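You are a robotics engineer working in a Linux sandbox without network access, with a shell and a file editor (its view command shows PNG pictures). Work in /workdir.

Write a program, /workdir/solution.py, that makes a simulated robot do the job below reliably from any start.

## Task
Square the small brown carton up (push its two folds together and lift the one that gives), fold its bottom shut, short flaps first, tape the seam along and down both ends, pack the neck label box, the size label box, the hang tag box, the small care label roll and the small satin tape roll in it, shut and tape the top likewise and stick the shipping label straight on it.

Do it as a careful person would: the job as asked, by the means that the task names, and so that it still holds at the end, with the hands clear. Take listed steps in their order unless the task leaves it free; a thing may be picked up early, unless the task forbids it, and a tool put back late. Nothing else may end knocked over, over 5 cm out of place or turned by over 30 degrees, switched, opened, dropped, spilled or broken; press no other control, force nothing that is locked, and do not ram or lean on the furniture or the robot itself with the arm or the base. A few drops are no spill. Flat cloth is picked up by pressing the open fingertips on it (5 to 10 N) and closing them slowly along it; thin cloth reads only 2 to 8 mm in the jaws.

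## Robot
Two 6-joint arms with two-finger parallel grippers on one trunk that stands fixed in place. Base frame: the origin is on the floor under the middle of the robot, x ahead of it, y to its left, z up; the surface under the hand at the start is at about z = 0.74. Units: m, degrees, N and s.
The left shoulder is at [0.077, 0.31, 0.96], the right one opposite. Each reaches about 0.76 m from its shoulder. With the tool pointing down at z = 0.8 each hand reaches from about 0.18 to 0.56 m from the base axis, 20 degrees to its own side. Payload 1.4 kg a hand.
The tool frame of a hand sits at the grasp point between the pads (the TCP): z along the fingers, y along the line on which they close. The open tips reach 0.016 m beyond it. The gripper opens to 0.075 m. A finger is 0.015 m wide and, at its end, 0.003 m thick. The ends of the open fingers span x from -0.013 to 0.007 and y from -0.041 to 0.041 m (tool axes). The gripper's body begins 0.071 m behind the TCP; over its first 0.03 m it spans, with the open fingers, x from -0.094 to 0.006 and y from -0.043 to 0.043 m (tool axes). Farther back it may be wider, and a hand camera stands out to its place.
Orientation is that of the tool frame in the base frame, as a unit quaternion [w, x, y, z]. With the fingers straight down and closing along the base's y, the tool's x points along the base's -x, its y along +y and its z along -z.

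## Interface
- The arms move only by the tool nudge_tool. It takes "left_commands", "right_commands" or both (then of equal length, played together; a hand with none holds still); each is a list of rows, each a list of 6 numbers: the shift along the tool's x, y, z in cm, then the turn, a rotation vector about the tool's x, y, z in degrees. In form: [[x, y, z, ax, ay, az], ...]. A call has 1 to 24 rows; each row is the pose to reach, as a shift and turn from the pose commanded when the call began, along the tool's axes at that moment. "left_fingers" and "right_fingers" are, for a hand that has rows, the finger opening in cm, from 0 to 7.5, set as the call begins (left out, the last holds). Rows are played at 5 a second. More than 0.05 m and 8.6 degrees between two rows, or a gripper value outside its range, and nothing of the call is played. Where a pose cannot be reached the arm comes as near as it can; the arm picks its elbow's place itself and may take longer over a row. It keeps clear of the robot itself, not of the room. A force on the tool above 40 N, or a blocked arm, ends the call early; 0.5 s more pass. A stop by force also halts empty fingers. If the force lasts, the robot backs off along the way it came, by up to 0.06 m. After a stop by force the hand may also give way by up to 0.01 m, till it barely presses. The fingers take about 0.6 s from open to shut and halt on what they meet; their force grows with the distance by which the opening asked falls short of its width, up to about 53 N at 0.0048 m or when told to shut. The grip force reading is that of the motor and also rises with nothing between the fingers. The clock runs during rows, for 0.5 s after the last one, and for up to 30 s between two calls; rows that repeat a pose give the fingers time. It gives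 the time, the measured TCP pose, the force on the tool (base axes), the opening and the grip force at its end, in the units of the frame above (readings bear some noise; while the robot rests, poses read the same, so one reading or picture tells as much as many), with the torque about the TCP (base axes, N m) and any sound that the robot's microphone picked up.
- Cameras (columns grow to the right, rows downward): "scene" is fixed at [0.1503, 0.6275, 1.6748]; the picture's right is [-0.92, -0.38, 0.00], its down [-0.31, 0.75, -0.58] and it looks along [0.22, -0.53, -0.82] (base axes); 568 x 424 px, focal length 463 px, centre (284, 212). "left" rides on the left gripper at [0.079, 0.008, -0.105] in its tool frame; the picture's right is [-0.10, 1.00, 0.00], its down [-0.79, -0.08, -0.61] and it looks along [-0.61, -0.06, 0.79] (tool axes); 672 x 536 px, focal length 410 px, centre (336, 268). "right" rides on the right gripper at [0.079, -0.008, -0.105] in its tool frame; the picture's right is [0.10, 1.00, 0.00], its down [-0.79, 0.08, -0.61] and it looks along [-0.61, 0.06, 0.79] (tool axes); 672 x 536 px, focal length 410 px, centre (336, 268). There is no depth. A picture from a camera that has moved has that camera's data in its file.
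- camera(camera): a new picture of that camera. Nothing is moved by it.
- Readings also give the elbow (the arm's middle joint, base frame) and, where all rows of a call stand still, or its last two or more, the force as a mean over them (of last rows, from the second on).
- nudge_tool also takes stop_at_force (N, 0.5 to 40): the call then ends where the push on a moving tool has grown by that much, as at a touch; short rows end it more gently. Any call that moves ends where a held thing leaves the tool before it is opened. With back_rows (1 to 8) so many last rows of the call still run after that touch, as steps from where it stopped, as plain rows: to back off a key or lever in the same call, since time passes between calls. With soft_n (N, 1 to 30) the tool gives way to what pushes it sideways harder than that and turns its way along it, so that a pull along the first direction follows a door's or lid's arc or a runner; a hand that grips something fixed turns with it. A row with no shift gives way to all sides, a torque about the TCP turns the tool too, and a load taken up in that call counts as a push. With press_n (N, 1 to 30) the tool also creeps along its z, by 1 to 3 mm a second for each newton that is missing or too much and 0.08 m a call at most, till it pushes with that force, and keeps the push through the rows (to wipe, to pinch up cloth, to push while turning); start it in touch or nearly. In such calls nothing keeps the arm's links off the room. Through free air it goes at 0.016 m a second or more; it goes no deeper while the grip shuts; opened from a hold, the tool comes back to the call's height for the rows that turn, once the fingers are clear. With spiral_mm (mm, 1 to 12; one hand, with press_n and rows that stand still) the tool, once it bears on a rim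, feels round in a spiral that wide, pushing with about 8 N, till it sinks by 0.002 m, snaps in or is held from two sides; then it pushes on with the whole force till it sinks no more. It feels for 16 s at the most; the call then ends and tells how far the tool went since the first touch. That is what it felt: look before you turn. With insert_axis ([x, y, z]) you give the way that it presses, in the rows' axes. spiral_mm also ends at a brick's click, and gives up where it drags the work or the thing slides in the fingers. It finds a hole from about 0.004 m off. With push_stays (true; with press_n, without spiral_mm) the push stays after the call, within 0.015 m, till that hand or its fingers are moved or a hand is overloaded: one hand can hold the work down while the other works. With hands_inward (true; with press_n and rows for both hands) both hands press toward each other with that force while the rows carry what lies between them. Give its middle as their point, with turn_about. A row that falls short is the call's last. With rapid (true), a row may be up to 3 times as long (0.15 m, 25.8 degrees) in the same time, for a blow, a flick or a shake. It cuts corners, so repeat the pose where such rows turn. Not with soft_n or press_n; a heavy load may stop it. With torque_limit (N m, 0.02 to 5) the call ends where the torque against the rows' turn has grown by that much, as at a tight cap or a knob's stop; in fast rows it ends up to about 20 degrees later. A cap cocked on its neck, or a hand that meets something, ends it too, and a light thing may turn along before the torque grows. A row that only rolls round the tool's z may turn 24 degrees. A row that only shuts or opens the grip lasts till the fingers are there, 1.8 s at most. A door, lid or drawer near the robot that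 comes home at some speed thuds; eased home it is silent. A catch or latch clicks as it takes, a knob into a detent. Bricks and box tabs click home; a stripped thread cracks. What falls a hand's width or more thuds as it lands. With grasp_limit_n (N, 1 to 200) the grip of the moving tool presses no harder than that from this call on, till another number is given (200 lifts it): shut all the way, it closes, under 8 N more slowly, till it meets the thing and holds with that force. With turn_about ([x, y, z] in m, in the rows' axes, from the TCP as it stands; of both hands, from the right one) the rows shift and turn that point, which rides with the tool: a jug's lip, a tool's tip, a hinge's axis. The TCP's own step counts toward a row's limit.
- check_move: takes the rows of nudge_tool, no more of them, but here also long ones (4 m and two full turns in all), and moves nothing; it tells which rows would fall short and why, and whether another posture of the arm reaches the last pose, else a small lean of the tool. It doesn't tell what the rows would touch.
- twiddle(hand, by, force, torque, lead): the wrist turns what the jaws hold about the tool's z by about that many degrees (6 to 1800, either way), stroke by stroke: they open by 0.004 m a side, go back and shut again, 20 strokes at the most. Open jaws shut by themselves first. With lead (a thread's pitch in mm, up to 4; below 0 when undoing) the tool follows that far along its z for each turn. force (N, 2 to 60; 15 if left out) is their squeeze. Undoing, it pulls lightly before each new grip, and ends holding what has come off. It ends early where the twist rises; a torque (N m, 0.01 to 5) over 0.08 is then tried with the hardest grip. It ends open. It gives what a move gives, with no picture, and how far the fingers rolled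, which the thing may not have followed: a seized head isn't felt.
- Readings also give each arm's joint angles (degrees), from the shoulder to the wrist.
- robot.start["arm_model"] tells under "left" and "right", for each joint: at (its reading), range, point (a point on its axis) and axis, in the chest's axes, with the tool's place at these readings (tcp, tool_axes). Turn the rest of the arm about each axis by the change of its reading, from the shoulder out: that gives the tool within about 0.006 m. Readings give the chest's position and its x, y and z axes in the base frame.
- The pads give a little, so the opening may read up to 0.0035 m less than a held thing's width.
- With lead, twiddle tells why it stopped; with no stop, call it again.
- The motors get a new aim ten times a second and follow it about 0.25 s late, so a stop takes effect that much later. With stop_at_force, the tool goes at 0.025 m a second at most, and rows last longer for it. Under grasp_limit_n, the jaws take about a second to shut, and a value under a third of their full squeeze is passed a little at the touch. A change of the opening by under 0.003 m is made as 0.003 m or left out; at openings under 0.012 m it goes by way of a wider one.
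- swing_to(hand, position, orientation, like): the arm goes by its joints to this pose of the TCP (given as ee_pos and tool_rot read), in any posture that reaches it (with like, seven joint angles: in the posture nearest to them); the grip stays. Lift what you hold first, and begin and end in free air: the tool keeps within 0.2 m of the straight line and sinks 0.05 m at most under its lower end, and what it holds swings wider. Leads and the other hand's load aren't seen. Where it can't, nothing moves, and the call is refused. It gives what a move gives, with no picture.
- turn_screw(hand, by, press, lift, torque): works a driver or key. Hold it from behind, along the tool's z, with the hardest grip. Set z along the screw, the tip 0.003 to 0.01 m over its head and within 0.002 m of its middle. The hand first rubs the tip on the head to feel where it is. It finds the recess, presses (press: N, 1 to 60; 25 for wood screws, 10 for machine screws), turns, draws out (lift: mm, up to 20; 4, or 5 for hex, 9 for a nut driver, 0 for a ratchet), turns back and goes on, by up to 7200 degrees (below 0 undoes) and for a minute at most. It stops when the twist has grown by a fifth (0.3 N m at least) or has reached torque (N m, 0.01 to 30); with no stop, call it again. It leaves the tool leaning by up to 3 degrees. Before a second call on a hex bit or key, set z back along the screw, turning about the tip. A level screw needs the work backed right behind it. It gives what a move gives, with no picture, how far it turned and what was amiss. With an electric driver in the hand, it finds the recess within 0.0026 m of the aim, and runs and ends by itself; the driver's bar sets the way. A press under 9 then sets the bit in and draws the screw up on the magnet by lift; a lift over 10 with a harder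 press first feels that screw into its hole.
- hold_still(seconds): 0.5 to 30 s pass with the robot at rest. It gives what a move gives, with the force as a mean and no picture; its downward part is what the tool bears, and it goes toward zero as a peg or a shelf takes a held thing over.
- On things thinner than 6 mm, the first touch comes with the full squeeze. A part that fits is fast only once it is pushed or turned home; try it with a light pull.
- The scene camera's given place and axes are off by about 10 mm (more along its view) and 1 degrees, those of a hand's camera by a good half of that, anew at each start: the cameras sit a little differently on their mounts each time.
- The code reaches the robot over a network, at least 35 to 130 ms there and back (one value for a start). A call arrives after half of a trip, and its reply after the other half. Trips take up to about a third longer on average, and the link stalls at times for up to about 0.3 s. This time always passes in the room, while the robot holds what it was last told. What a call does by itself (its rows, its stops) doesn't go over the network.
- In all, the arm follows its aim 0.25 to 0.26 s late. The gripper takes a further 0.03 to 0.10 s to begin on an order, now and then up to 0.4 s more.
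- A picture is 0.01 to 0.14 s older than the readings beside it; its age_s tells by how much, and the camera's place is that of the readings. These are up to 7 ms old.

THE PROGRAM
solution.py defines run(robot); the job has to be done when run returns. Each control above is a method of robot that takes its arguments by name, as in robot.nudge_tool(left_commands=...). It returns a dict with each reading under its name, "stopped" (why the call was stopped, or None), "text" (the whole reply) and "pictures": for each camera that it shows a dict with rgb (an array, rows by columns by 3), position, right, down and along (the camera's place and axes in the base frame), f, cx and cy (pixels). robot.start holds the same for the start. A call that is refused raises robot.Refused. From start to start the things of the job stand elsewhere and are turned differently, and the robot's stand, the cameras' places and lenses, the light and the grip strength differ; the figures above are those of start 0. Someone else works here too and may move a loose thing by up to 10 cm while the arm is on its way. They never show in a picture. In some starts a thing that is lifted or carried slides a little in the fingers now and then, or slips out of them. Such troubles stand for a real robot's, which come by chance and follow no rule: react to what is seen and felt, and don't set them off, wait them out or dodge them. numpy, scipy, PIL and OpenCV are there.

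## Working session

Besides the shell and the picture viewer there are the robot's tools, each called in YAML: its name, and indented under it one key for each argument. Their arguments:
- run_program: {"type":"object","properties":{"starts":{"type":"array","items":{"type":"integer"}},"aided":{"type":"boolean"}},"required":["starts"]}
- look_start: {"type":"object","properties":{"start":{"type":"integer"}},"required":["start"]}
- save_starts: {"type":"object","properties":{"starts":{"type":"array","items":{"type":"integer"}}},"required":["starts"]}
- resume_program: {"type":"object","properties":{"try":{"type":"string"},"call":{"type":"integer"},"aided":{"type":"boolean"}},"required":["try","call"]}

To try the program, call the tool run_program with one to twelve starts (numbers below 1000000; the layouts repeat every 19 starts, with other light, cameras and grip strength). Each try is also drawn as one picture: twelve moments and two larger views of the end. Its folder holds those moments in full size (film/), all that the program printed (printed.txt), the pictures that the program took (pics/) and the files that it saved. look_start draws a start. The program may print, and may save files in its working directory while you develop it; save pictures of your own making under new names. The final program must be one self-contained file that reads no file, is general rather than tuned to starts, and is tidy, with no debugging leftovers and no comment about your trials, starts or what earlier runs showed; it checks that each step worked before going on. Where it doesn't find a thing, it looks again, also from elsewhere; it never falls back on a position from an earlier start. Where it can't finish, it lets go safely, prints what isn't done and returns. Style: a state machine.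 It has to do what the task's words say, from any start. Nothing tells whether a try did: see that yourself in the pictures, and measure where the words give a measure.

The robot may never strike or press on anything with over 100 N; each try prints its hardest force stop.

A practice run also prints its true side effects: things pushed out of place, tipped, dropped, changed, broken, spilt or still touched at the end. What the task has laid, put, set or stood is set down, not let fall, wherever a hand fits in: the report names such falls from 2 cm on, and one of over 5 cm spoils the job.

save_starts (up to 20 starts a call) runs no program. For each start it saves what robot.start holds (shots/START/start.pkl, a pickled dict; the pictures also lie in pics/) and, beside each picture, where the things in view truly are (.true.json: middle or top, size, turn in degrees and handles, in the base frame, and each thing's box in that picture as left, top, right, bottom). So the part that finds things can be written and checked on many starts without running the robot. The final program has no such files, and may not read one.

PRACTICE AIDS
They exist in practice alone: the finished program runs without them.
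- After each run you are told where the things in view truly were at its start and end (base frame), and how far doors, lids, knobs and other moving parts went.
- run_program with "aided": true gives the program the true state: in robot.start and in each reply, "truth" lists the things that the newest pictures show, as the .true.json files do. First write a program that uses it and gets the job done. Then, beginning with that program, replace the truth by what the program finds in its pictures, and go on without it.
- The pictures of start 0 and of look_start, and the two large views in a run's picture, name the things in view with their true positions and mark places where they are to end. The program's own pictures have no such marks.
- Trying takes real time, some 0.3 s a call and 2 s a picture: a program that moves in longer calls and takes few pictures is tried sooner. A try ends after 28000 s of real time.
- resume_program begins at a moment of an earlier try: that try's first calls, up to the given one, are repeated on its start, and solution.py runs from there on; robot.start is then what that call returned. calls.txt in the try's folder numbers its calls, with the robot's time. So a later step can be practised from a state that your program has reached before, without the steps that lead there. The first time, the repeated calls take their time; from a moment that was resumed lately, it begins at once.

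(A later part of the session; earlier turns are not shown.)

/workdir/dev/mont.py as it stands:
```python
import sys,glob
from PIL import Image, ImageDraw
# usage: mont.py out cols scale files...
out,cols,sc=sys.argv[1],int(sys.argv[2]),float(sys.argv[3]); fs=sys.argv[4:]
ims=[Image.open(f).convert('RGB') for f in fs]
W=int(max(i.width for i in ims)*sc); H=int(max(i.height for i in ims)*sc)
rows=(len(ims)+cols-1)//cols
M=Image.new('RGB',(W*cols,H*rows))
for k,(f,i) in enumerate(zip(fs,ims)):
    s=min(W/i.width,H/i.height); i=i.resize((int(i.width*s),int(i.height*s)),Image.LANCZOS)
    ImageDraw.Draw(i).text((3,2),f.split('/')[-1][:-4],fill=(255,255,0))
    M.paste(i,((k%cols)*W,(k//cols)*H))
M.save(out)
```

```bash
cd /workdir; cat src/f_vision.py; sed -n 1,135p src/g_fitting.py
```

```text
# ------------------------------------------------------------------------------------------------ pictures

COLUMNS, ROWS, BODY_ROW = 672, 536, 390
FINGER = np.array([(x, y, z) for z, back, thick in ((17, -3, 3), (-20, -37, 12), (-50, -90, 28), (-66, -96, 28))
                   for x in (back, 6) for y in (0, thick)]) / 1000


def classify(rgb):
    """Colour flags for each pixel, from its tint and brightness against those of the blue table."""
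    red, green, blue = np.log(cv2.GaussianBlur(rgb, (0, 0), 1.0).astype(np.float32) + 8).transpose(2, 0, 1)
    warm, leafy, light = red - blue + 0.3, green - (red + blue) / 2, (red + green + blue) / 3 - 4.9
    table = (np.abs(warm + 0.09) < 0.21) & (np.abs(leafy) < 0.1) & (light > -0.5)
    pale = warm + light / 4
    if table.mean() > 0.04:
        pale -= np.median(pale[table])
        warm, leafy, light = (a - np.clip(np.median(a[table]), -most, most)
                              for a, most in ((warm, 0.05), (leafy, 0.03), (light, 0.3)))
    grey, yellow = np.abs(leafy) < 0.08, (warm > 0.7) & (leafy > 0.3 * warm - 0.13)
    masks = {Colour.FLOOR: (leafy > 0.11) & (warm > leafy - 0.3) & (warm < 0.45),
             Colour.TABLE: grey & (warm > -0.28) & (warm < 0.19) & (light > -0.62),
             Colour.CARD: (warm > 0.44) & (warm < 0.92) & (leafy > -0.08) & (leafy < 0.16),
             Colour.TAPE: (warm >= 0.92) & (leafy > -0.2) & ~yellow,
             Colour.RED: (warm > 0.8) & (leafy <= -0.2),
             Colour.PINK: (warm > 0.15) & (warm <= 0.8) & (leafy < -0.14),
             Colour.GREEN: (leafy > 0.3) & (warm < leafy - 0.3),
             Colour.YELLOW: yellow & (leafy > 0.16),
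             Colour.BLUE: (warm < -0.36) & (leafy < -0.04),
             Colour.WHITE: grey & (pale > 0.17) & (warm <= 0.44) & (light > -0.2),
             Colour.DARK: grey & (warm > -0.2) & (warm <= 0.44) & (light <= -0.62)}
    masks[Colour.GREEN] = joined(masks[Colour.GREEN], masks[Colour.FLOOR])
    masks[Colour.FLOOR] &= ~masks[Colour.GREEN]
    return sum(mask * np.uint16(colour) for colour, mask in masks.items())


def joined(sure, doubtful):
    """A mask with the doubtful pixels, such as those of a sheen, that form one patch with a good deal of it."""
    labels = cv2.connectedComponents((sure | doubtful).astype(np.uint8))[1]
    counts = np.bincount(labels.ravel())
    return sure | (np.bincount(labels.ravel(), sure.ravel()) > 0.25 * counts)[labels]


def disc(radius):
    return cv2.getStructuringElement(cv2.MORPH_ELLIPSE, (2 * radius + 1,) * 2)


def camera_pose(picture):
    return pose(axes(vec(*picture['along']), vec(*picture['right'])), picture['position'])


def project(camera, focal, points):
    """Pixels of points; the camera may be a stack of poses."""
    local = (points - camera[..., None, :3, 3]) @ camera[..., :3, :3]
    return local[..., :2] / np.maximum(local[..., 2:], 0.02) * focal + (COLUMNS / 2, ROWS / 2)


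def silhouette(outlines, scale=1.0):
    """The mask that the hulls of some sets of pixels cover."""
    mask = np.zeros((round(ROWS * scale), round(COLUMNS * scale)), np.uint8)
    for pixels in outlines:
        points = np.clip((pixels + 0.5) * scale - 0.5, -4000, 4000) * 16
        cv2.fillConvexPoly(mask, cv2.convexHull(points.astype(np.int32)), 1, shift=4)
    return mask


def lookup(image, pixels):
    """The image at the given pixels, and zero outside it."""
    columns, rows = np.rint(pixels[..., 0]).astype(int), np.rint(pixels[..., 1]).astype(int)
    inside = (columns >= 0) & (columns < COLUMNS) & (rows >= 0) & (rows < ROWS)
    return image[rows * inside, columns * inside] * inside


def hand_mask(arm, width):
    """The pixels that the hand's own fingers and body may cover."""
    fingers = [project(arm.lens @ arm.mount, arm.focal, (FINGER + EY * width / 2) * (1, side, 1)) for side in (1, -1)]
    mask = cv2.dilate(silhouette(fingers), disc(10 if arm.calibrated else 22))
    mask[BODY_ROW:] = 1
    return mask


class View:
    """A picture from a hand camera, with the postures of both arms when it was taken."""

    def __init__(self, picture, arm, other):
        self.arm, self.q, self.width = arm, arm.q, arm.width
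        self.other = other.balls(other.q)
        self.rgb, self.focal = np.ascontiguousarray(picture['rgb']), picture['f']
        self.lens = inverse(arm.nominal(arm.q)) @ camera_pose(picture)
        self.flags = classify(self.rgb)
        self.place()

    def place(self):
        """Sets the camera's pose by the arm's calibration, and which pixels are clear of both arms."""
        self.camera = self.arm.tool(self.q) @ self.lens @ self.arm.mount
        centres, radii = self.other[0][0], self.other[1]
        ahead = unit(centres - self.camera[:3, 3]) @ self.camera[:3, 2] > 0.45
        balls = centres[ahead, None] + (radii[ahead, None, None] + 0.01) * SPHERE
        self.clear = (hand_mask(self.arm, self.width) | silhouette(self.pixels(balls))) == 0

    def pixels(self, points):
        return project(self.camera, self.focal, points)

    def ground(self, pixels, height):
        """Where the rays through pixels meet a level plane."""
        pixels = np.asarray(pixels, float)
        rays = np.concatenate([(pixels - (COLUMNS / 2, ROWS / 2)) / self.focal, np.ones_like(pixels[..., :1])], -1)
        rays = rays @ self.camera[:3, :3].T
        return self.camera[:3, 3] + rays * (height - self.camera[2, 3]) / np.minimum(rays[..., 2:], -0.05)

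    def has(self, colour):
        return ((self.flags & int(colour)) > 0) & self.clear

    def cover(self, solids, margin=0):
        mask = silhouette([self.pixels(solid) for solid in solids])
        return (cv2.dilate(mask, disc(margin)) if margin else mask) > 0

    def shows(self, points):
        return lookup(self.clear, self.pixels(points)).mean()

    def colours(self, points):
        """The colours of those of the points that it shows."""
        pixels = self.pixels(points)
        columns, rows = np.rint(pixels[lookup(self.clear, pixels)]).astype(int).T
        return cv2.blur(self.rgb, (3, 3))[rows, columns] + 8.0

    def blobs(self, mask, height):
        """The middle of each patch of a mask, as if it lay at that height, and its size in pixels."""
        mask = cv2.morphologyEx(mask.astype(np.uint8), cv2.MORPH_OPEN, disc(1))
        _, _, stats, middles = cv2.connectedComponentsWithStats(mask)
        for size, middle in zip(stats[1:, 4], middles[1:]):
            point = self.ground(middle, height)
            if size > 40 and -0.15 < point[0] < 1.0 and abs(point[1]) < 0.8:
                yield point, size


def gun_shift(before, after):
    """By how many rows the tape gun has moved between two pictures from the hand that holds it."""
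    colours = before.flags & int(Colour.RED | Colour.TAPE)
    return abs(max(range(-120, 121, 4), key=lambda rows: np.count_nonzero(np.roll(after.flags, rows, 0) & colours)))


def viewpoints(arm, points, distances, elevations, boxes, other):
    """Many postures from which the arm's camera looks at the points, and the share of them that each shows."""
    others, other_radii = other.true
    random, count = np.random.default_rng(2), 15000
    target = (points.min(0) + points.max(0)) / 2
    bearing, elevation = random.uniform(0, 360, count), random.uniform(*elevations, count)
    sight = np.column_stack([cos(bearing) * cos(elevation), sin(bearing) * cos(elevation), -sin(elevation)])
    side = unit(np.cross(sight, random.normal(size=(count, 3))))
    aimed = np.stack([side, np.cross(sight, side), sight], 2)
    cameras = np.tile(np.eye(4), (count, 1, 1))
    cameras[:, :3, :3] = aimed @ turned(np.outer(random.uniform(-23, -8, count), EX))
    cameras[:, :3, 3] = target - sight * random.uniform(*distances, count)[:, None]
    Q, room = arm.postures(cameras @ inverse(arm.lens @ arm.mount))
    usual = (room > 5) & (np.abs(Q[:, 0] - 15) < 60) & (Q[:, 1] > -30)
    Q, cameras = Q[usual][:500], cameras[usual][:500]
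    gaps = Body(arm, Q, OPEN).gaps(FIXTURES + boxes, other)
    free = (gaps.min(1) > 0.03) & (gaps[:, -1] > 0.04)
    Q, cameras = Q[free], cameras[free]
    shown = lookup(hand_mask(arm, OPEN) == 0, project(cameras, arm.focal, points))
    rays = points - cameras[:, None, :3, 3]
    for centre, radius in zip(others[0, ::3], other_radii[::3]):
        offsets = centre - cameras[:, None, :3, 3]
        t = np.clip((offsets * rays).sum(-1) / (rays ** 2).sum(-1), 0, 1)
        shown &= np.linalg.norm(offsets - t[..., None] * rays, axis=-1) > radius + 0.012
    return Q, cameras, shown.mean(1)


# -------------------------------------------------------------------------------- fitting models to pictures

def filled(mask):
    """Each patch of a mask grown to its hull, so that print and labels on a thing count as part of it."""
    mask = cv2.morphologyEx(mask.astype(np.uint8), cv2.MORPH_OPEN, disc(1))
    for contour in cv2.findContours(cv2.dilate(mask, disc(2)), cv2.RETR_EXTERNAL, cv2.CHAIN_APPROX_SIMPLE)[0]:
        patch = cv2.drawContours(np.zeros_like(mask), [contour], 0, 1, -1) & mask
        cv2.fillConvexPoly(mask, cv2.convexHull(cv2.findNonZero(patch)), 1)
    return mask > 0


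def closed(mask):
    """A mask with its holes and narrow gaps filled."""
    mask = cv2.morphologyEx(mask.astype(np.uint8), cv2.MORPH_CLOSE, disc(4))
    cv2.drawContours(mask, cv2.findContours(mask, cv2.RETR_EXTERNAL, cv2.CHAIN_APPROX_SIMPLE)[0], -1, 1, -1)
    return cv2.morphologyEx(mask, cv2.MORPH_OPEN, disc(2)) > 0


class Evidence:
    """What one picture says about a thing: 1 where it shows it, -1 where it does not, 0 where it cannot tell."""

    def __init__(self, view, thing, others=()):
        self.view = view
        hiding = [solid for other in others if not isinstance(other, thing.supports) for solid in other.solids()]
        unknown = ~view.clear | view.cover(hiding, 3)
        wanted = view.has(thing.colour) & ~unknown
        if isinstance(thing, Label):
            wanted = closed(wanted)
        else:
            unknown |= view.has(Colour.DARK)
        if isinstance(thing, (Good, Board)):
            wanted = filled(wanted)
        self.score = np.where(wanted, 1, np.where(unknown, 0, -1)).astype(np.int8)
        self.coarse = cv2.resize(self.score.astype(np.float32), None, fx=0.5, fy=0.5, interpolation=cv2.INTER_AREA)

    def amount(self, point, radius):
        """How many pixels show the colour near a point."""
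        return (self.view.cover([point + radius * SPHERE]) & (self.score > 0)).sum()

    def overlap(self, solids):
        mask = silhouette([self.view.pixels(solid) for solid in solids], 0.5)
        return cv2.mean(self.coarse, mask)[0] * cv2.countNonZero(mask)

    def edges(self, solids, camera, reach):
        """Samples of the model's outline that the picture could show, and the nearest edge to each."""
        pixels = [project(camera, self.view.focal, solid) for solid in solids]
        flat, samples, first = np.vstack(pixels), [], 0
        for own in pixels:
            hull = cv2.convexHull(own.astype(np.float32), returnPoints=False).ravel() + first
            for i, j in zip(hull, np.roll(hull, -1)):
                count = int(min(math.dist(flat[i], flat[j]), 900) / 6 + 0.7)
                samples += [(i, j, (k + 0.5) / count) for k in range(count)]
            first += len(own)
        i, j, t = np.reshape(samples, (-1, 3)).T
        i, j, t = i.astype(int), j.astype(int), t[:, None]
        way = flat[j] - flat[i]
        at, normal = flat[i] + way * t, unit(way[:, ::-1] * (1, -1))
        outer = lookup(silhouette(pixels), at[:, None] + normal[:, None] * vec(2, 4)[:, None]).max(1) == 0
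        offsets = np.arange(-reach - 4, reach + 5)
        profile = lookup(self.score, at[:, None] + normal[:, None] * offsets[:, None]).astype(int)
        windows = np.lib.stride_tricks.sliding_window_view(profile, 9, axis=1)
        step = windows @ (0, 1, 1, 1, 0, -1, -1, -1, -1)
        best = np.argmax(np.where(step >= 5, step - 0.2 * np.abs(offsets[4:-4]), -99), axis=1)
        found = outer & (step.max(1) >= 5)
        testable = outer & (found | np.all(profile[:, reach:reach + 9:4] != 0, axis=1))
        near = at[found] + normal[found] * offsets[4:-4][best[found], None]
        return Edges(i[found], j[found], t[found], normal[found], self.sharpened(near, normal[found]), testable.sum())

    def sharpened(self, pixels, normals):
        """Moves each point along its normal to where the colour is halfway between inside and outside."""
        if not len(pixels):
            return pixels
        places = (pixels[:, None] + normals[:, None] * np.linspace(-3.5, 3.5, 15)[:, None]).astype(np.float32)
        colours = cv2.remap(self.view.rgb, places[..., 0], places[..., 1], cv2.INTER_LINEAR).astype(float)
        colours -= 0.8 * colours.mean(2, keepdims=True)
        inside, outside = colours[:, :3].mean(1, keepdims=True), colours[:, -3:].mean(1, keepdims=True)
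        share = ((colours - outside) * (inside - outside)).sum(2) / (((inside - outside) ** 2).sum(2) + 1)
        return pixels + normals * (np.clip(share, 0, 1).sum(1, keepdims=True) / 2 - 3.75)


@dataclass
class Edges:
    """Edge points of a picture, each tied to a place between two corners of the model."""
    first: np.ndarray
    second: np.ndarray
    share: np.ndarray
    normals: np.ndarray
    pixels: np.ndarray
    testable: int

    def misses(self, corner_pixels):
        a, b = corner_pixels[self.first], corner_pixels[self.second]
        return ((a + (b - a) * self.share - self.pixels) * self.normals).sum(1)


STAGES = ((18, 7.0), (9, 3.5), (5, 2.0), (3, 1.2))


def adjust(misses, x, scale):
    """Robust least squares for unknowns whose prior is zero with unit spread; also what the data tell of them."""
    for _ in range(3):
        r = misses(x)
        J = np.column_stack([(misses(x + 1e-3 * e) - r) / 1e-3 for e in np.eye(len(x))])
        weights = 1 / ((1 + (r / scale) ** 2) * scale) ** 2
        information = J.T @ (J * weights[:, None])
        x = x - np.linalg.solve(information + np.eye(len(x)), J.T @ (weights * r) + x)
    return x, information


def varied(thing, spreads, x):
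    return replace(thing, **{key: getattr(thing, key) + spread * float(v)
                             for (key, spread), v in zip(spreads.items(), x)})


def search(thing, evidence, spreads):
    """The nearby state of a thing that covers most of its colour and least else, and that cover."""
    def cost(x):
        solids = varied(thing, spreads, x).marks()
        return -sum(item.overlap(solids) for item in evidence) / size + 0.01 * x @ x

    size = 1 + sum(item.view.cover(thing.marks()).sum() for item in evidence) / 4
    count = len(spreads)
    simplex = np.vstack([np.zeros(count), np.eye(count)]) - 0.3
    result = minimize(cost, simplex[0], method='Nelder-Mead',
                      options={'initial_simplex': simplex, 'xatol': 0.04, 'fatol': 0.004, 'maxfev': 50 * count})
    return varied(thing, spreads, result.x), -result.fun * size


def refine(thing, evidence, spreads, start=None):
    """Fits a thing's outline to the edges; also the share of the outline that then lies on an edge."""
    def misses(x):
        points = varied(thing, spreads, x).points()
        slips = 1.5 * x[len(spreads):].reshape(-1, 2)
```

```bash
cd /workdir; ls runs/098_start113/pics | grep png | sed -n 24,40p | tr '\n' ' ';  ls runs/098_start123/pics | grep png | awk -F_ '$1>430 && $1<530' | tr '\n' ' '; P=runs/098_start113/pics; python dev/mont.py tmp/m.png 3 0.55 $P/061_left.png $P/064_left.png $P/075_left.png $P/077_left.png $P/088_left.png $P/091_left.png $P/101_left.png $P/103_left.png $P/106_left.png; sed -n 135,200p src/g_fitting.py
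```

```text
056_right.png 058_right.png 061_left.png 064_left.png 075_left.png 077_left.png 088_left.png 091_left.png 101_left.png 103_left.png 106_left.png 108_left.png 110_left.png 113_left.png 115_left.png 117_left.png 120_left.png 432_left.png 434_left.png 436_left.png 438_left.png 440_left.png 442_left.png 444_left.png 450_left.png 451_right.png 453_left.png 455_left.png 457_left.png 459_left.png 461_left.png 463_left.png 465_left.png 467_left.png 469_left.png 471_left.png 473_left.png 475_left.png 477_left.png 479_left.png 485_left.png 486_right.png 488_left.png 490_left.png 492_left.png 494_left.png 496_left.png 498_left.png 500_left.png 502_left.png 504_left.png 506_left.png 508_left.png 510_left.png 512_left.png 514_left.png 520_left.png 521_right.png 523_left.png 525_left.png 527_left.png 529_left.png         slips = 1.5 * x[len(spreads):].reshape(-1, 2)
        return np.concatenate([found.misses(item.view.pixels(points) + slip)
                               for item, found, slip in zip(evidence, edges, slips)])

    x = np.r_[[(getattr(start or thing, key) - getattr(thing, key)) / spread for key, spread in spreads.items()],
              np.zeros(2 * len(evidence))]
    for reach, scale in STAGES:
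        solids = varied(thing, spreads, x).marks()
        edges = [item.edges(solids, item.view.camera, reach + 2) for item in evidence]
        x = adjust(misses, x, scale)[0]
    ranges = [math.dist(item.view.camera[:3, 3], thing.at(0, 0, 0)) for item in evidence]
    tolerance = np.repeat(np.maximum(2, 0.7 / np.array(ranges)), [len(found.first) for found in edges])
    matched = (np.abs(misses(x)) < tolerance).sum()
    return varied(thing, spreads, x), matched / (8 + sum(found.testable for found in edges))


def fit(thing, views, spreads, others=()):
    """The state of a thing as the views show it, and how well it then matches them (0 to 1)."""
    def matters(other, view):
        nearer = math.dist(other.at(0, 0, 0), view.camera[:3, 3]) < math.dist(thing.at(0, 0, 0), view.camera[:3, 3])
        return nearer or (other.colour | other.other_colours) & thing.colour

    evidence = [Evidence(view, thing, [other for other in others if matters(other, view)]) for view in views]
    return refine(thing, evidence, spreads, search(thing, evidence, spreads)[0])


# --------------------------------------------------------------------------------------------- calibration

ARM_SPREADS = np.r_[1, 1, 1.5, 3.5, 3.5, 3.5, [0.01] * 3, [0.6] * 3, [0.006] * 3, [0.7] * 3]
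SIGHTING_SPREADS = vec(0.03, 0.03, 0.03, 6, 6, 6)
SIGHTING_NOISE = vec(0.0006, 0.0006, 0.0006, 0.12, 0.12, 0.12)
TIP_CORNER = vec(0.005, 0.0025, 0.017)


def nudge(x):
    return pose(turned(x[3:6]), x[:3])


def sighting(view, carton, roughly):
    """The camera's pose in the frame of the flat carton, with the weights of its six errors, or None."""
    evidence = Evidence(view, carton)
    if roughly:
        carton = search(carton, [evidence], {'x': 0.04, 'y': 0.04, 'yaw': 6})[0]
    solids, points, x = carton.solids(), carton.points(), np.zeros(6)

    def misses(y):
        return edges.misses(project(view.camera @ nudge(y * SIGHTING_SPREADS), view.focal, points))

    for reach, scale in STAGES:
        edges = evidence.edges(solids, view.camera @ nudge(x * SIGHTING_SPREADS), reach)
        x, information = adjust(misses, x, scale)
    if (np.abs(misses(x)) < 1.5).sum() < max(50, 0.65 * edges.testable):
        return None
    spread = np.linalg.inv(information + 1e-3 * np.eye(6)) * np.outer(SIGHTING_SPREADS, SIGHTING_SPREADS)
    weights = np.linalg.cholesky(np.linalg.inv(spread + np.diag(SIGHTING_NOISE ** 2))).T
    return view, inverse(carton.frame) @ view.camera @ nudge(x * SIGHTING_SPREADS), weights


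def fingertip_pixels(arm, views):
    """Where the open fingertips are in the picture: they stay grey while table and carton pass behind."""
    tint = np.mean([np.abs(view.rgb[..., 0].astype(np.float32) - view.rgb[..., 2]) for view in views], 0)
    tint, found = cv2.GaussianBlur(tint, (0, 0), 1.0), []
    for side in (1, -1):
        corner = (TIP_CORNER + EY * views[0].width / 2) * (1, side, 1)
        column, row = project(arm.lens, arm.focal, corner[None])[0].astype(int)
        window = tint[row - 45:row + 70, column - 60:column + 60]
```

View /workdir/tmp/m.png

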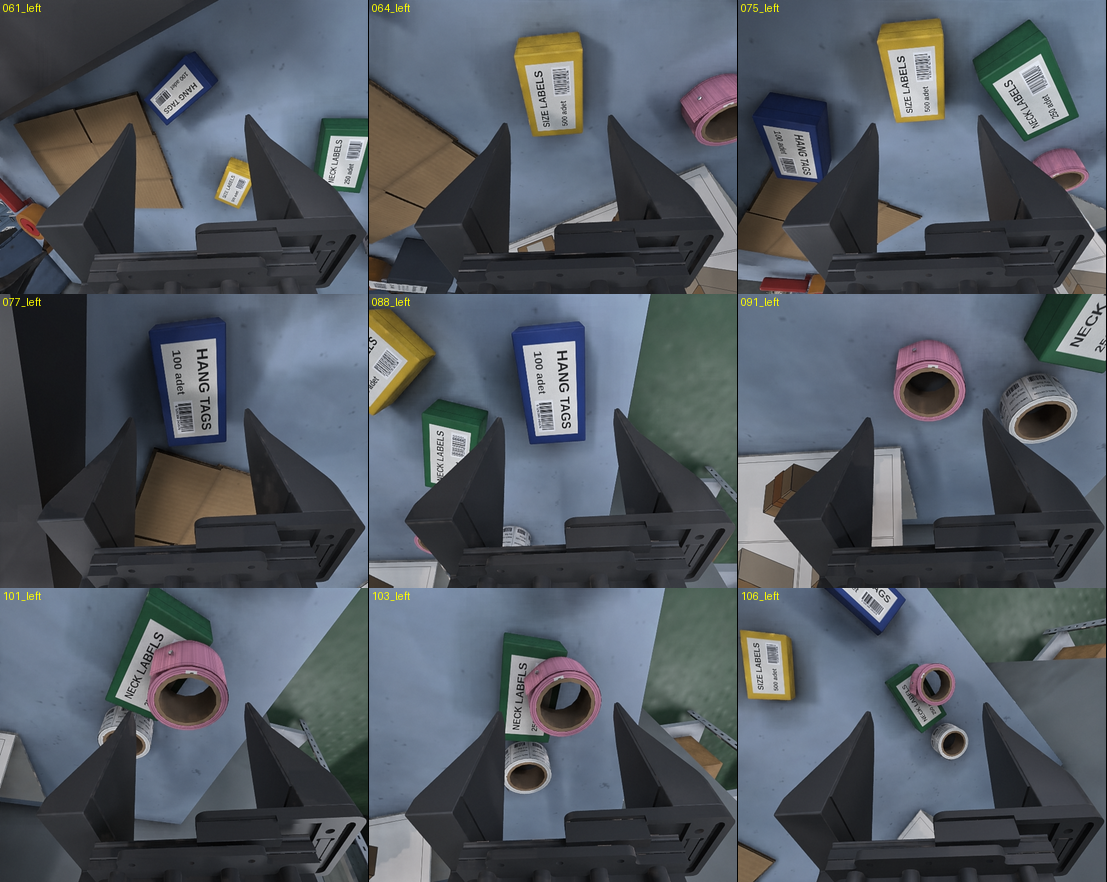

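```bash
cd /workdir; ls runs/098_start123/pics | grep png | awk -F_ '$1>340 && $1<400' | tr '\n' ' '; P=runs/098_start123/pics; L=$(ls $P | grep left.png | awk -F_ '$1>322 && $1<392' | head -9 | sed "s#^#$P/#"); python dev/mont.py tmp/m.png 3 0.55 $L
```

```text
343_left.png 344_right.png 346_left.png 348_left.png 358_left.png 359_right.png 363_left.png 365_left.png 376_left.png 377_right.png 381_left.png 392_left.png 393_right.png 396_left.png 
```

View /workdir/tmp/m.png

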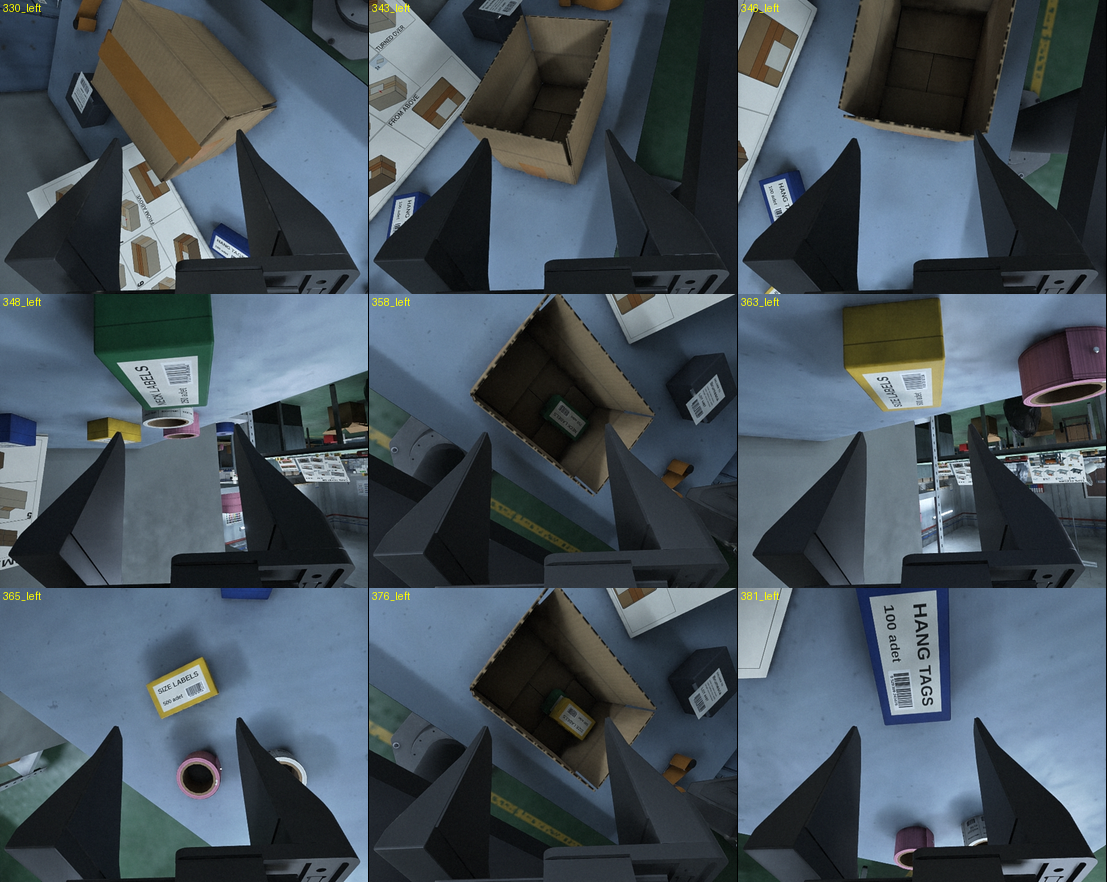

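```bash
cd /workdir; P=runs/098_start123/pics; L=$(ls $P | grep left.png | awk -F_ '$1>390' | head -6 | sed "s#^#$P/#"); python dev/mont.py tmp/m.png 3 0.55 $L
```

```text
(no output)
```

View /workdir/tmp/m.png

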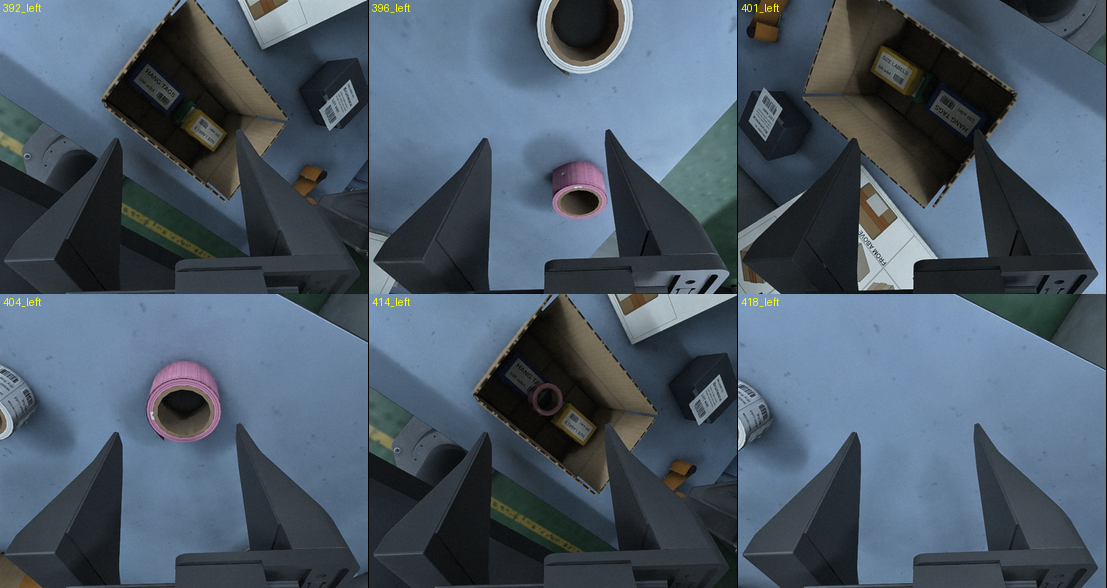

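View /workdir/runs/098_start120/film.png

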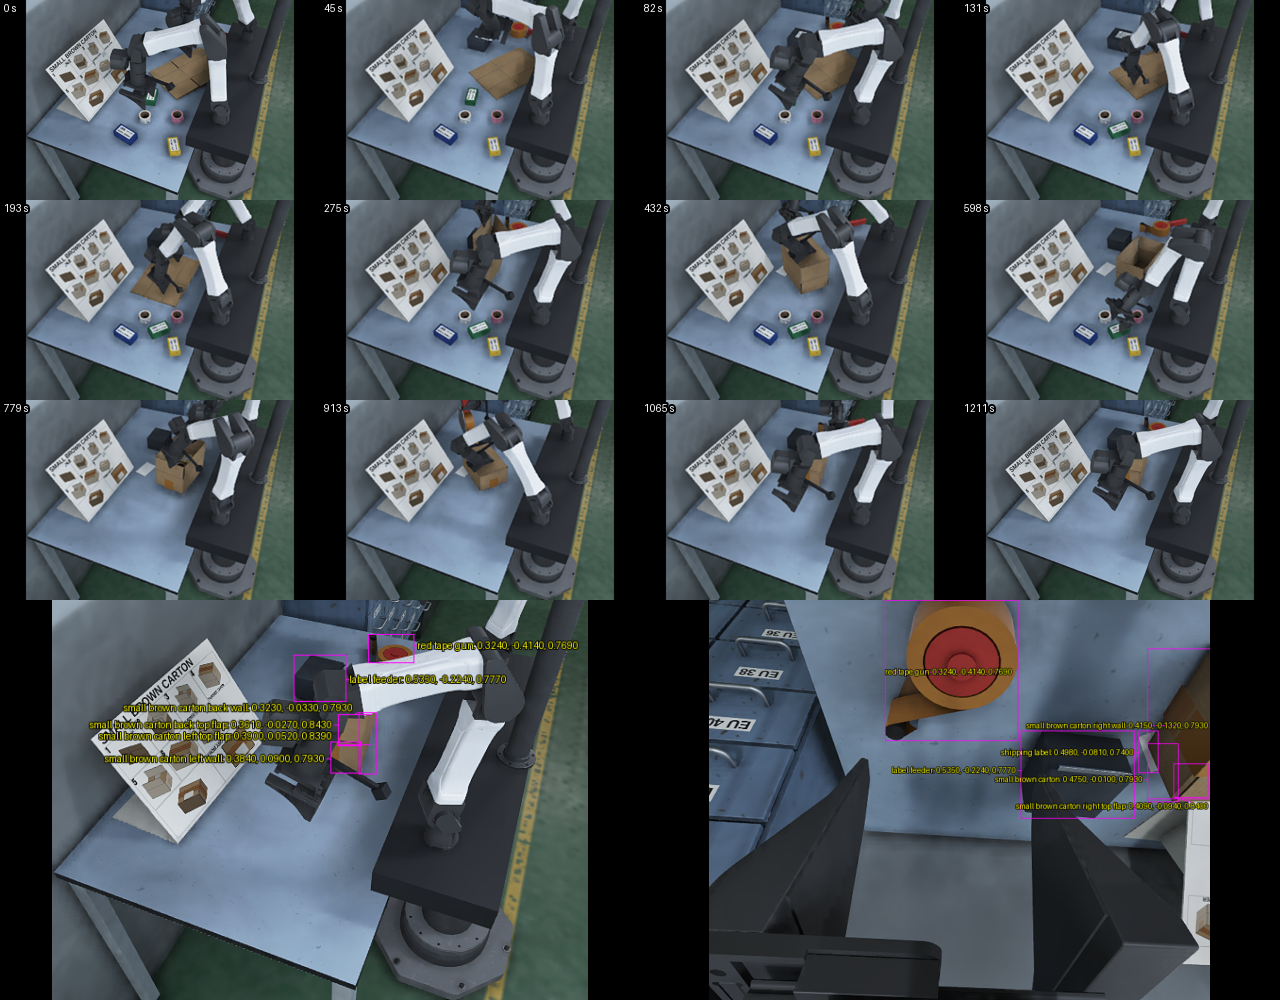

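```bash
cd /workdir; awk '$2>95 && $2<300' runs/098_start120/calls.txt | awk '{printf "%s:%s:%s ", $1,$2,substr($4,1,3)}'; P=runs/098_start120/pics; L=$(ls $P | grep right.png | awk -F_ '$1>58' | head -12 | sed "s#^#$P/#"); python dev/mont.py tmp/m.png 4 0.45 $L; sed -n 215,324p src/e_models.py
```

```text
64:103.0:nud 65:104.2:nud 66:104.3:cam 67:105.7:nud 68:108.7:nud 69:110.1:nud 70:114.8:nud 71:116.2:nud 72:117.0:nud 73:118.3:nud 74:119.7:nud 75:119.8:cam 76:124.0:nud 77:124.1:cam 78:124.2:cam 79:129.4:nud 80:130.6:nud 81:131.6:nud 82:134.4:nud 83:135.7:nud 84:140.7:nud 85:140.8:cam 86:140.9:cam 87:142.0:hol 88:142.1:cam 89:143.2:hol 90:143.3:cam 91:144.4:hol 92:144.4:cam 93:145.6:hol 94:149.5:nud 95:150.9:nud 96:152.1:nud 97:153.7:nud 98:154.9:nud 99:156.7:nud 100:158.9:nud 101:161.3:nud 102:162.9:nud 103:164.7:nud 104:165.9:nud 105:167.0:nud 106:172.7:nud 107:173.7:nud 108:173.8:cam 109:173.9:cam 110:175.0:hol 111:175.1:cam 112:176.2:hol 113:176.3:cam 114:177.4:hol 115:177.4:cam 116:178.6:hol 117:180.3:nud 118:180.4:cam 119:180.5:cam 120:181.6:hol 121:181.7:cam 122:182.8:hol 123:182.8:cam 124:183.9:hol 125:184.0:cam 126:185.1:hol 127:190.5:nud 128:191.7:nud 129:192.7:nud 130:194.4:nud 131:195.6:nud 132:200.3:nud 133:200.4:cam 134:200.5:cam 135:201.6:hol 136:201.7:cam 137:202.8:hol 138:202.9:cam 139:204.0:hol 140:204.1:cam 141:205.2:hol 142:209.5:nud 143:210.7:nud 144:211.7:nud 145:213.1:nud 146:214.4:nud 147:219.3:nud 148:219.4:cam 149:219.5:cam 150:220.6:hol 151:220.7:cam 152:221.8:hol 153:221.9:cam 154:223.0:hol 155:223.2:cam 156:224.2:hol 157:228.2:nud 158:229.6:nud 159:230.8:nud 160:232.3:nud 161:233.5:nud 162:235.3:nud 163:237.5:nud 164:240.1:nud 165:245.6:nud 166:247.2:hol 167:251.2:nud 168:252.9:nud 169:259.0:nud 170:260.2:nud 171:260.3:cam 172:260.4:cam 173:266.3:nud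 174:267.3:nud 175:268.9:nud 176:270.7:nud 177:274.7:nud 178:275.9:nud 179:278.1:nud 180:279.5:nud 181:284.9:nud 182:284.9:cam 183:285.1:cam 184:291.3:nud 185:292.7:nud 186:293.9:nud 187:295.6:nud 188:296.6:nud                                                (PrintedRoll, 'care label roll', (0.055, 0.055, 0.032), Colour.CARD),
                                               (Good, 'satin tape roll', (0.055, 0.055, 0.032), Colour.PINK)))


@dataclass(frozen=True)
class Gun(Portable):
    """The tape gun, lying on its side; its frame is in its middle, with x from the handle to the roller."""
    name, other_colours, period, thickness = 'tape gun', Colour.TAPE | Colour.CARD, 360, 0.053
    rests = pose(np.eye(3), (0, 0, 0.029)), pose(ON_EDGE @ rot_z(158), (0, 0, 0.048))
    ROLL = vec(0.038, 0.008, 0)

    @property
    def centre(self):
        return self.at(*self.ROLL)

    @property
    def colour(self):
        """Lying, it is known by its red handle and hub; on edge the tape hides the hub and counts too."""
        red = Colour.RED | Colour.PINK
        return red | self.other_colours if self.edge else red

    def marks(self):
        if self.edge:
            strip = [(x, y, z) for x, y in ((0.06, -0.04), (0.14, -0.062), (0.153, -0.05), (0.142, -0.038))
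                     for z in (-0.024, 0.024)]
            parts = (corners(block((-0.151, -0.03, -0.018), (-0.012, -0.008, 0.012))),
                     cylinder(*self.ROLL[:2], 0.0545, -0.024, 0.024), np.array(strip))
        else:
            parts = (corners(block((-0.151, -0.03, -0.012), (-0.023, -0.008, 0.012))),
                     cylinder(*self.ROLL[:2], 0.037, 0.025, 0.025))
        return [apply(self.frame, part) for part in parts]

    def boxes(self):
        return [block(low, high, self.frame) for low, high in (
            ((-0.154, -0.03, -0.029), (-0.01, -0.008, 0.018)), ((-0.017, -0.047, -0.029), (0.093, 0.063, 0.029)),
            ((0.06, -0.063, -0.029), (0.154, 0.0, 0.027)))]


@dataclass(frozen=True)
class Feeder(Thing):
    """What the shipping label lies on; it has the label's place."""
    name, colour = 'label feeder', Colour.DARK

    def boxes(self):
        return [block((-0.027, -0.06, 0), (0.093, 0.06, 0.075), self.frame)]


@dataclass(frozen=True)
class Label(Thing):
    """The shipping label; x runs from the end that overhangs the feeder to the end that lies on it."""
    z: float = TABLE + 0.075
    name, colour, supports = 'shipping label', Colour.WHITE, (Feeder, Carton)

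    @property
    def frame(self):
        return pose(rot_z(self.yaw), (self.x, self.y, self.z))

    def boxes(self):
        return [block((-0.0513, -0.033, 0), (0.0513, 0.033, 0), self.frame)]


@dataclass(frozen=True)
class Board(Thing):
    """The instruction board, which leans back along x from the middle of its foot."""
    name, colour, other_colours, period = 'board', Colour.WHITE, ~Colour.WHITE, 360

    def marks(self):
        return [corners(self.slab(0.003))]

    def boxes(self):
        return [self.slab(0.15)]

    def turns(self, point):
        return azimuth(point) + np.arange(-40, 41, 20)

    def slab(self, thickness):
        return block((0, -0.213, 0), (thickness, 0.213, 0.341), self.frame @ pose(rot(EY, 29.7), ZERO))


@dataclass(frozen=True)
class Table(Thing):
    """The table top, with x toward its back. Its boxes are the walls and furniture that may stand round it."""
    name, colour = 'table', Colour.TABLE

    def boxes(self):
        return [block(low, high, self.frame) for low, high in (
            ((0.38, -0.9, -0.1), (0.7, 0.9, 1)), ((-0.06, -0.9, -0.1), (0.38, -0.61, 1)),
            ((-0.06, 0.61, -0.1), (0.38, 0.9, 1)))]

    def solids(self):
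        return []

    def margin(self, points):
        """How far inside the table's edge each point lies."""
        local = (points[..., :2] - (self.x, self.y)) @ rot_z(self.yaw)[:2, :2]
        return (vec(0.35, 0.6) - np.abs(local)).min(-1)


class Scene(dict):
    """The things on the table by name, as they were last seen or left."""

    def note(self, thing):
        self[thing.name] = thing
        return thing

    def others(self, *things):
        return [other for other in self.values() if all(other.name != thing.name for thing in things)]

    def boxes(self, *without):
        return [box for other in self.others(*without) for box in other.boxes()]
```

View /workdir/tmp/m.png

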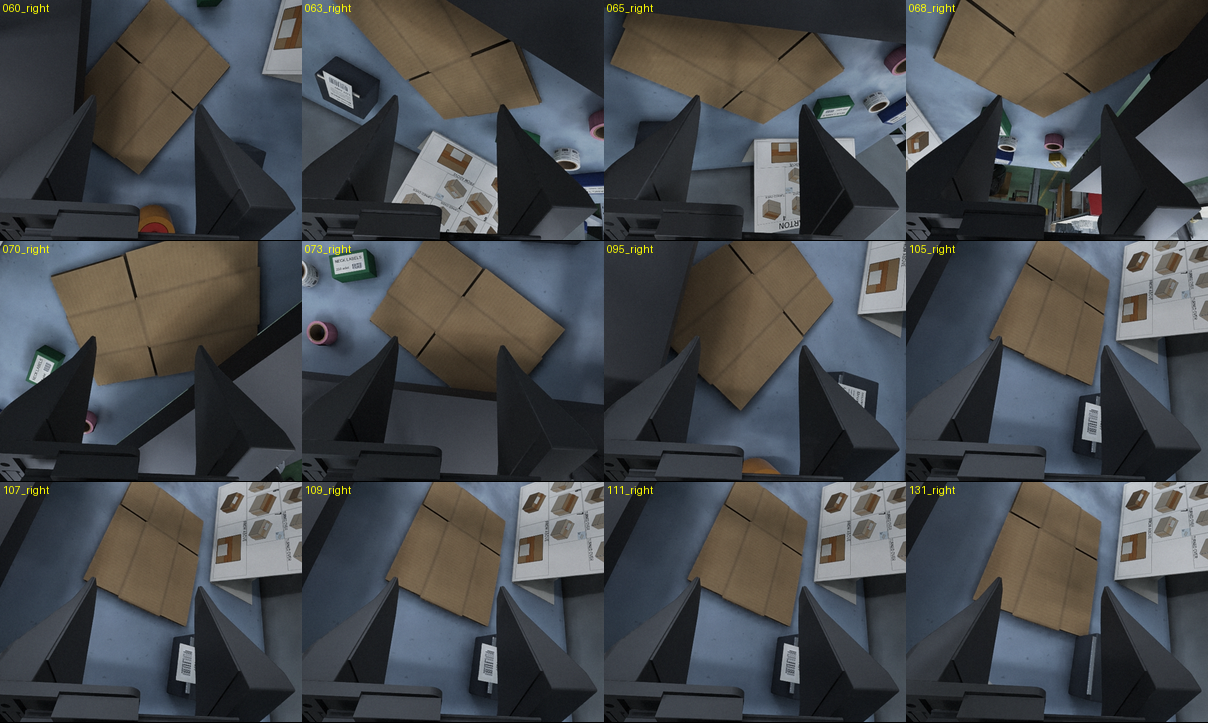

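```bash
cd /workdir; sed -n 1,175p src/j_layout.py
```

```text
# --------------------------------------------------------------------------------- where each step takes place

SHIFTS = sorted(itertools.product(np.arange(-0.08, 0.061, 0.02), np.arange(-0.08, 0.161, 0.02), (0, -8, 8, 16)))
GOODS_TOP = TABLE + 0.048


def gap(points, boxes):
    return box_gaps(points[None], 0.0, boxes).min()


def low(points):
    return KDTree(np.vstack([points[points[:, 2] < GOODS_TOP, :2], (9, 9)]))


class Layout:
    """Chooses a station for each step, within reach and clear of what must stay."""

    def __init__(self, rig, scene):
        self.arms = self.left, self.right = rig.arms
        self.scene, self.table = scene, rig.table
        gun = scene['tape gun']
        self.fixed = scene.boxes(scene['carton'], gun, *GOODS)
        self.parked = self.parking(gun)
        self.before, after = self.fixed + gun.boxes(), self.fixed + self.parked.boxes()
        self.stood = self.station(Carton(0.39, 0.02, -3, 'inverted', HANGING), self.shaping, self.before)
        self.blank = self.station(Carton(0.42, 0.01, -3), self.erecting, self.before)
        self.bottom = self.station(Carton(0.41, -0.02, 43, 'inverted', 90), self.closing, after)
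        self.spit = self.station(Carton(0.39, 0.01, 0, 'inverted', 90), self.turning, after)
        self.top = self.station(Carton(0.41, -0.02, 43, 'upright', 90), self.closing, after)
        cartons = passing(sheared(self.stood), self.bottom) + passing(self.bottom, self.spit)
        points = [lattice(carton.boxes()) for carton in cartons]
        for cartons, reaches in (self.erecting(self.blank), self.shaping(self.stood), self.closing(self.bottom),
                                 self.turning(self.spit)):
            points += [lattice(carton.boxes()) for carton in cartons] + [reach.points() for reach in reaches]
        self.needed = np.vstack(points)

    def merit(self, cartons, reaches, boxes):
        points = lattice([box for carton in cartons for box in carton.boxes()], 0.04)
        value = min(1.0, gap(points, TRUNK + boxes) / 0.02,
                    1 + self.table.margin(np.array([carton.over(0, 0, 0) for carton in cartons])).min() / 0.04 - 3)
        return min([value] + [reach.ease(boxes) for reach in reaches])

    def station(self, nominal, script, boxes):
        def cost(carton):
            return 4 * math.dist(carton.place[:2], nominal.place[:2]) + abs(carton.yaw - nominal.yaw) / 60

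        return easiest([nominal.placed(nominal.place + shift) for shift in SHIFTS],
                       lambda carton: self.merit(*script(carton), boxes), cost)[0]

    def workable(self, carton):
        """Whether the carton can be shut and taped where it stands."""
        ease = self.merit(*self.closing(carton), self.fixed + self.parked.boxes())
        return ease > 0 and self.anchor(carton)[1] > 0.3

    def erecting(self, blank):
        walls = (2, 30, 70, OVERBEND)
        reaches = [Reach(self.left, [fence_pose(blank, wall) for wall in walls]),
                   Reach(self.right, [arc_pose(blank, wall) for wall in walls], GAUGE),
                   Reach(self.right, sum(self.righting(replace(blank, wall=SPRUNG)), []), 0.06)]
        hanging = passing(self.stood.placed(blank.place), self.stood, 0.04, 12)
        return [replace(blank, wall=wall) for wall in walls] + hanging, reaches

    def righting(self, tube):
        ways = {slant: righting_poses(tube, self.stood, slant) for slant in range(20, 46, 5)}
        return ways[easiest(ways, lambda slant: Reach(self.right, sum(ways[slant], []), 0.06).ease([]),
                            lambda slant: abs(slant - 30) / 60)[0]]

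    def shaping(self, stood):
        standing = [stood, replace(stood, yaw=stood.yaw - 5, wall=90.0), sheared(stood)]
        return standing, [Reach(arm, [pinch_pose(arm, each, 0.01) for each in standing], 0.04) for arm in self.arms]

    def closing(self, carton):
        reaches = [Reach(arm, [pinch_pose(arm, carton, 0.01)], 0.04) for arm in self.arms]
        for arm, folds in ((self.right, (RIGHT_FOLD, LEFT_FOLD)), (self.left, (FAR_FOLD, NEAR_FOLD))):
            reaches += [Reach(arm, [fold.pose(carton, angle) for angle in (0, 20, 45, 95)])
                        for fold in folds]
        way = [*TAPE_START[:2], TAPE_RISE[3], *TAPE_FALL[[0, 2]], TAPE_CUT[-1]]
        reaches += [Reach(self.right, [BRIDGE.pose(carton, 100), pin_pose(carton)]),
                    Reach(self.right, [taping_pose(carton, *row[:3]) for row in way], HANDLE, GUN_BALLS)]
        return [carton], reaches + self.caging(carton)

    def caging(self, carton):
        return [Reach(arm, [cage_pose(arm, carton), cage_pose(arm, carton, 0.015, 0.04)], 0.05) for arm in self.arms]

    def turning(self, carton):
        upright = replace(carton, stance='upright')
        stages = ((SPIT_GRIP, 0, 0.02), (SPIT_CLEAR, 0), (SPIT_CLEAR, 80), (SPIT_CLEAR, SPIT_ROLL),
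                  (SPIT_DOWN, SPIT_ROLL), (SPIT_DOWN, SPIT_ROLL, 0.025))
        reaches = [Reach(arm, [spit_pose(arm, carton, *stage) for stage in stages]) for arm in self.arms]
        reaches += [Reach(arm, [pinch_pose(arm, upright, 0.01)], 0.04) for arm in self.arms]
        berths = [(good, BERTHS[good.name]) for good in GOODS]
        reaches.append(Reach(self.left, [Grasp(self.left, good, berth.pitch, berth.offset).pose(
            berth.holding(good, upright)) for good, berth in berths], 0.06))
        return [carton, upright], reaches + self.caging(carton)

    def labelling(self, carton):
        """Where the shut carton is to stand and how the label is held, so that it can be both peeled and laid."""
        label, feeder = self.scene['shipping label'], self.scene['label feeder']
        boxes = self.scene.boxes(carton, label, feeder)

        @functools.lru_cache(None)
        def peeling(hold):
            way = hold.peeling(label)
            return min(Reach(self.right, way, 0.03, gap=0.012).ease(boxes + carton.boxes()),
                       Reach(self.right, way, 0.03, gap=0.002).clearance(feeder.boxes()))

        @functools.lru_cache(None)
        def standing(place):
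            reaches = [Reach(self.left, [dab_pose(place, along) for along in (-0.04, 0.06)])]
            if place is not carton:
                reaches += self.caging(carton) + self.caging(place)
            return self.merit([place, *passing(carton, place, 0.03, 12)], reaches, boxes + feeder.boxes())

        def merit(option):
            place, hold = option
            if peeling(hold) < 0:
                return peeling(hold) - 9
            laying = Reach(self.right, hold.laying(place), 0.015, gap=0.01)
            return min(peeling(hold), standing(place), laying.ease(boxes + feeder.boxes() + place.boxes()))

        def cost(option):
            place, hold = option
            return (0.3 * (place is not carton) + abs(place.yaw - carton.yaw) / 300 + abs(hold.slant + 20) / 300
                    + math.dist(place.place[:2], carton.place[:2]) + (hold.peel + hold.lay - 46) / 200)

        holds = [LabelHold(*values) for values in itertools.product(range(-60, 46, 15), (1, -1), (18, 30), (28, 38))]
        places = itertools.product((0.41, 0.37), (-0.02, 0.04), (25, 10, -5, -20))
        return easiest(itertools.product([carton, *map(carton.placed, places)], holds), merit, cost)[0]

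    def parking(self, gun):
        """Where the gun waits, turned so that the wrist can take it the way round that taping needs."""
        shape = apply(inverse(gun.frame), lattice(gun.boxes()))

        def merit(place):
            grips = [place.frame @ grip for grip in (TURNING_GRIP, TAPING_GRIP)]
            value = min(Reach(self.right, grips + [raised(T, 0.05) for T in grips], 0.05).ease(self.fixed),
                        self.table.margin(place.centre) / 0.06,
                        1.5 + self.table.margin(apply(place.frame, shape)).min() / 0.06)
            way = [T @ inverse(TURNING_GRIP) for T in line(gun.frame @ TURNING_GRIP, grips[0], 0.03, 15)]
            return min(value, gap(np.vstack([apply(T, shape) for T in way]), self.fixed) / 0.025)

        def cost(place):
            inward = apply(place.frame, shape)[:, 1].max() + 0.35
            return math.dist(place.place[:2], gun.place[:2]) + 4 * max(0, inward) + abs(place.yaw - gun.yaw) / 500

        spots = itertools.product(np.arange(-0.1, 0.53, 0.025), np.arange(-0.7, -0.39, 0.025))
        places = [Gun(x, y, gun.yaw + wrap(self.right.bearing(vec(x, y)) + turn - gun.yaw))
                  for x, y in spots for turn in (76, 90, -76)]
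        return easiest(places, merit, cost)[0]

    def shunting(self, gun, goal):
        """A grip on the gun and the place to take it to: the goal, or else the nearest to it that will do."""
        boxes, shape = self.scene.boxes(gun), apply(inverse(gun.frame), lattice(gun.boxes()))

        def remoteness(place):
            return math.dist(place.at(-0.04, 0, 0), goal.at(-0.04, 0, 0)) + abs(wrap(place.yaw - goal.yaw)) / 500

        def reached(poses, boxes):
            return Reach(self.right, poses, 0.06, gap=0.008).ease(boxes) > 0.3

        def clear(frames):
            gaps = [gap(apply(T, shape), boxes) for T in frames]
            margins = [self.table.margin(apply(T, Gun.ROLL)) for T in frames]
            return min(gaps) > min(0.008, gaps[0] - 0.003) and min(margins) > min(0.04, margins[0] - 0.003)

        def moved(turn, way, far):
            middle = gun.centre + rot_z(way) @ EX * far
            return gun.placed((*(middle - rot_z(gun.yaw + turn) @ Gun.ROLL)[:2], gun.yaw + turn))

        moves = itertools.product((0, 25, -25, 55, -55), range(0, 360, 30), (0.04, 0.1))
        places = [moved(*move) for move in (*moves, *((turn, 0, 0) for turn in (25, -25, 55, -55, 90, -90)))]
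        places = [place for place in places if remoteness(place) < remoteness(gun) - 0.015]
        grips = [grip for grip in GUN_GRIPS if reached(gun.frame @ grip, boxes + gun.boxes()[1:])][:20]
        for place, grip in itertools.product([goal, *sorted(places, key=remoteness)], grips):
            way = line(gun.frame @ grip, place.frame @ grip, 0.03, 15)
```

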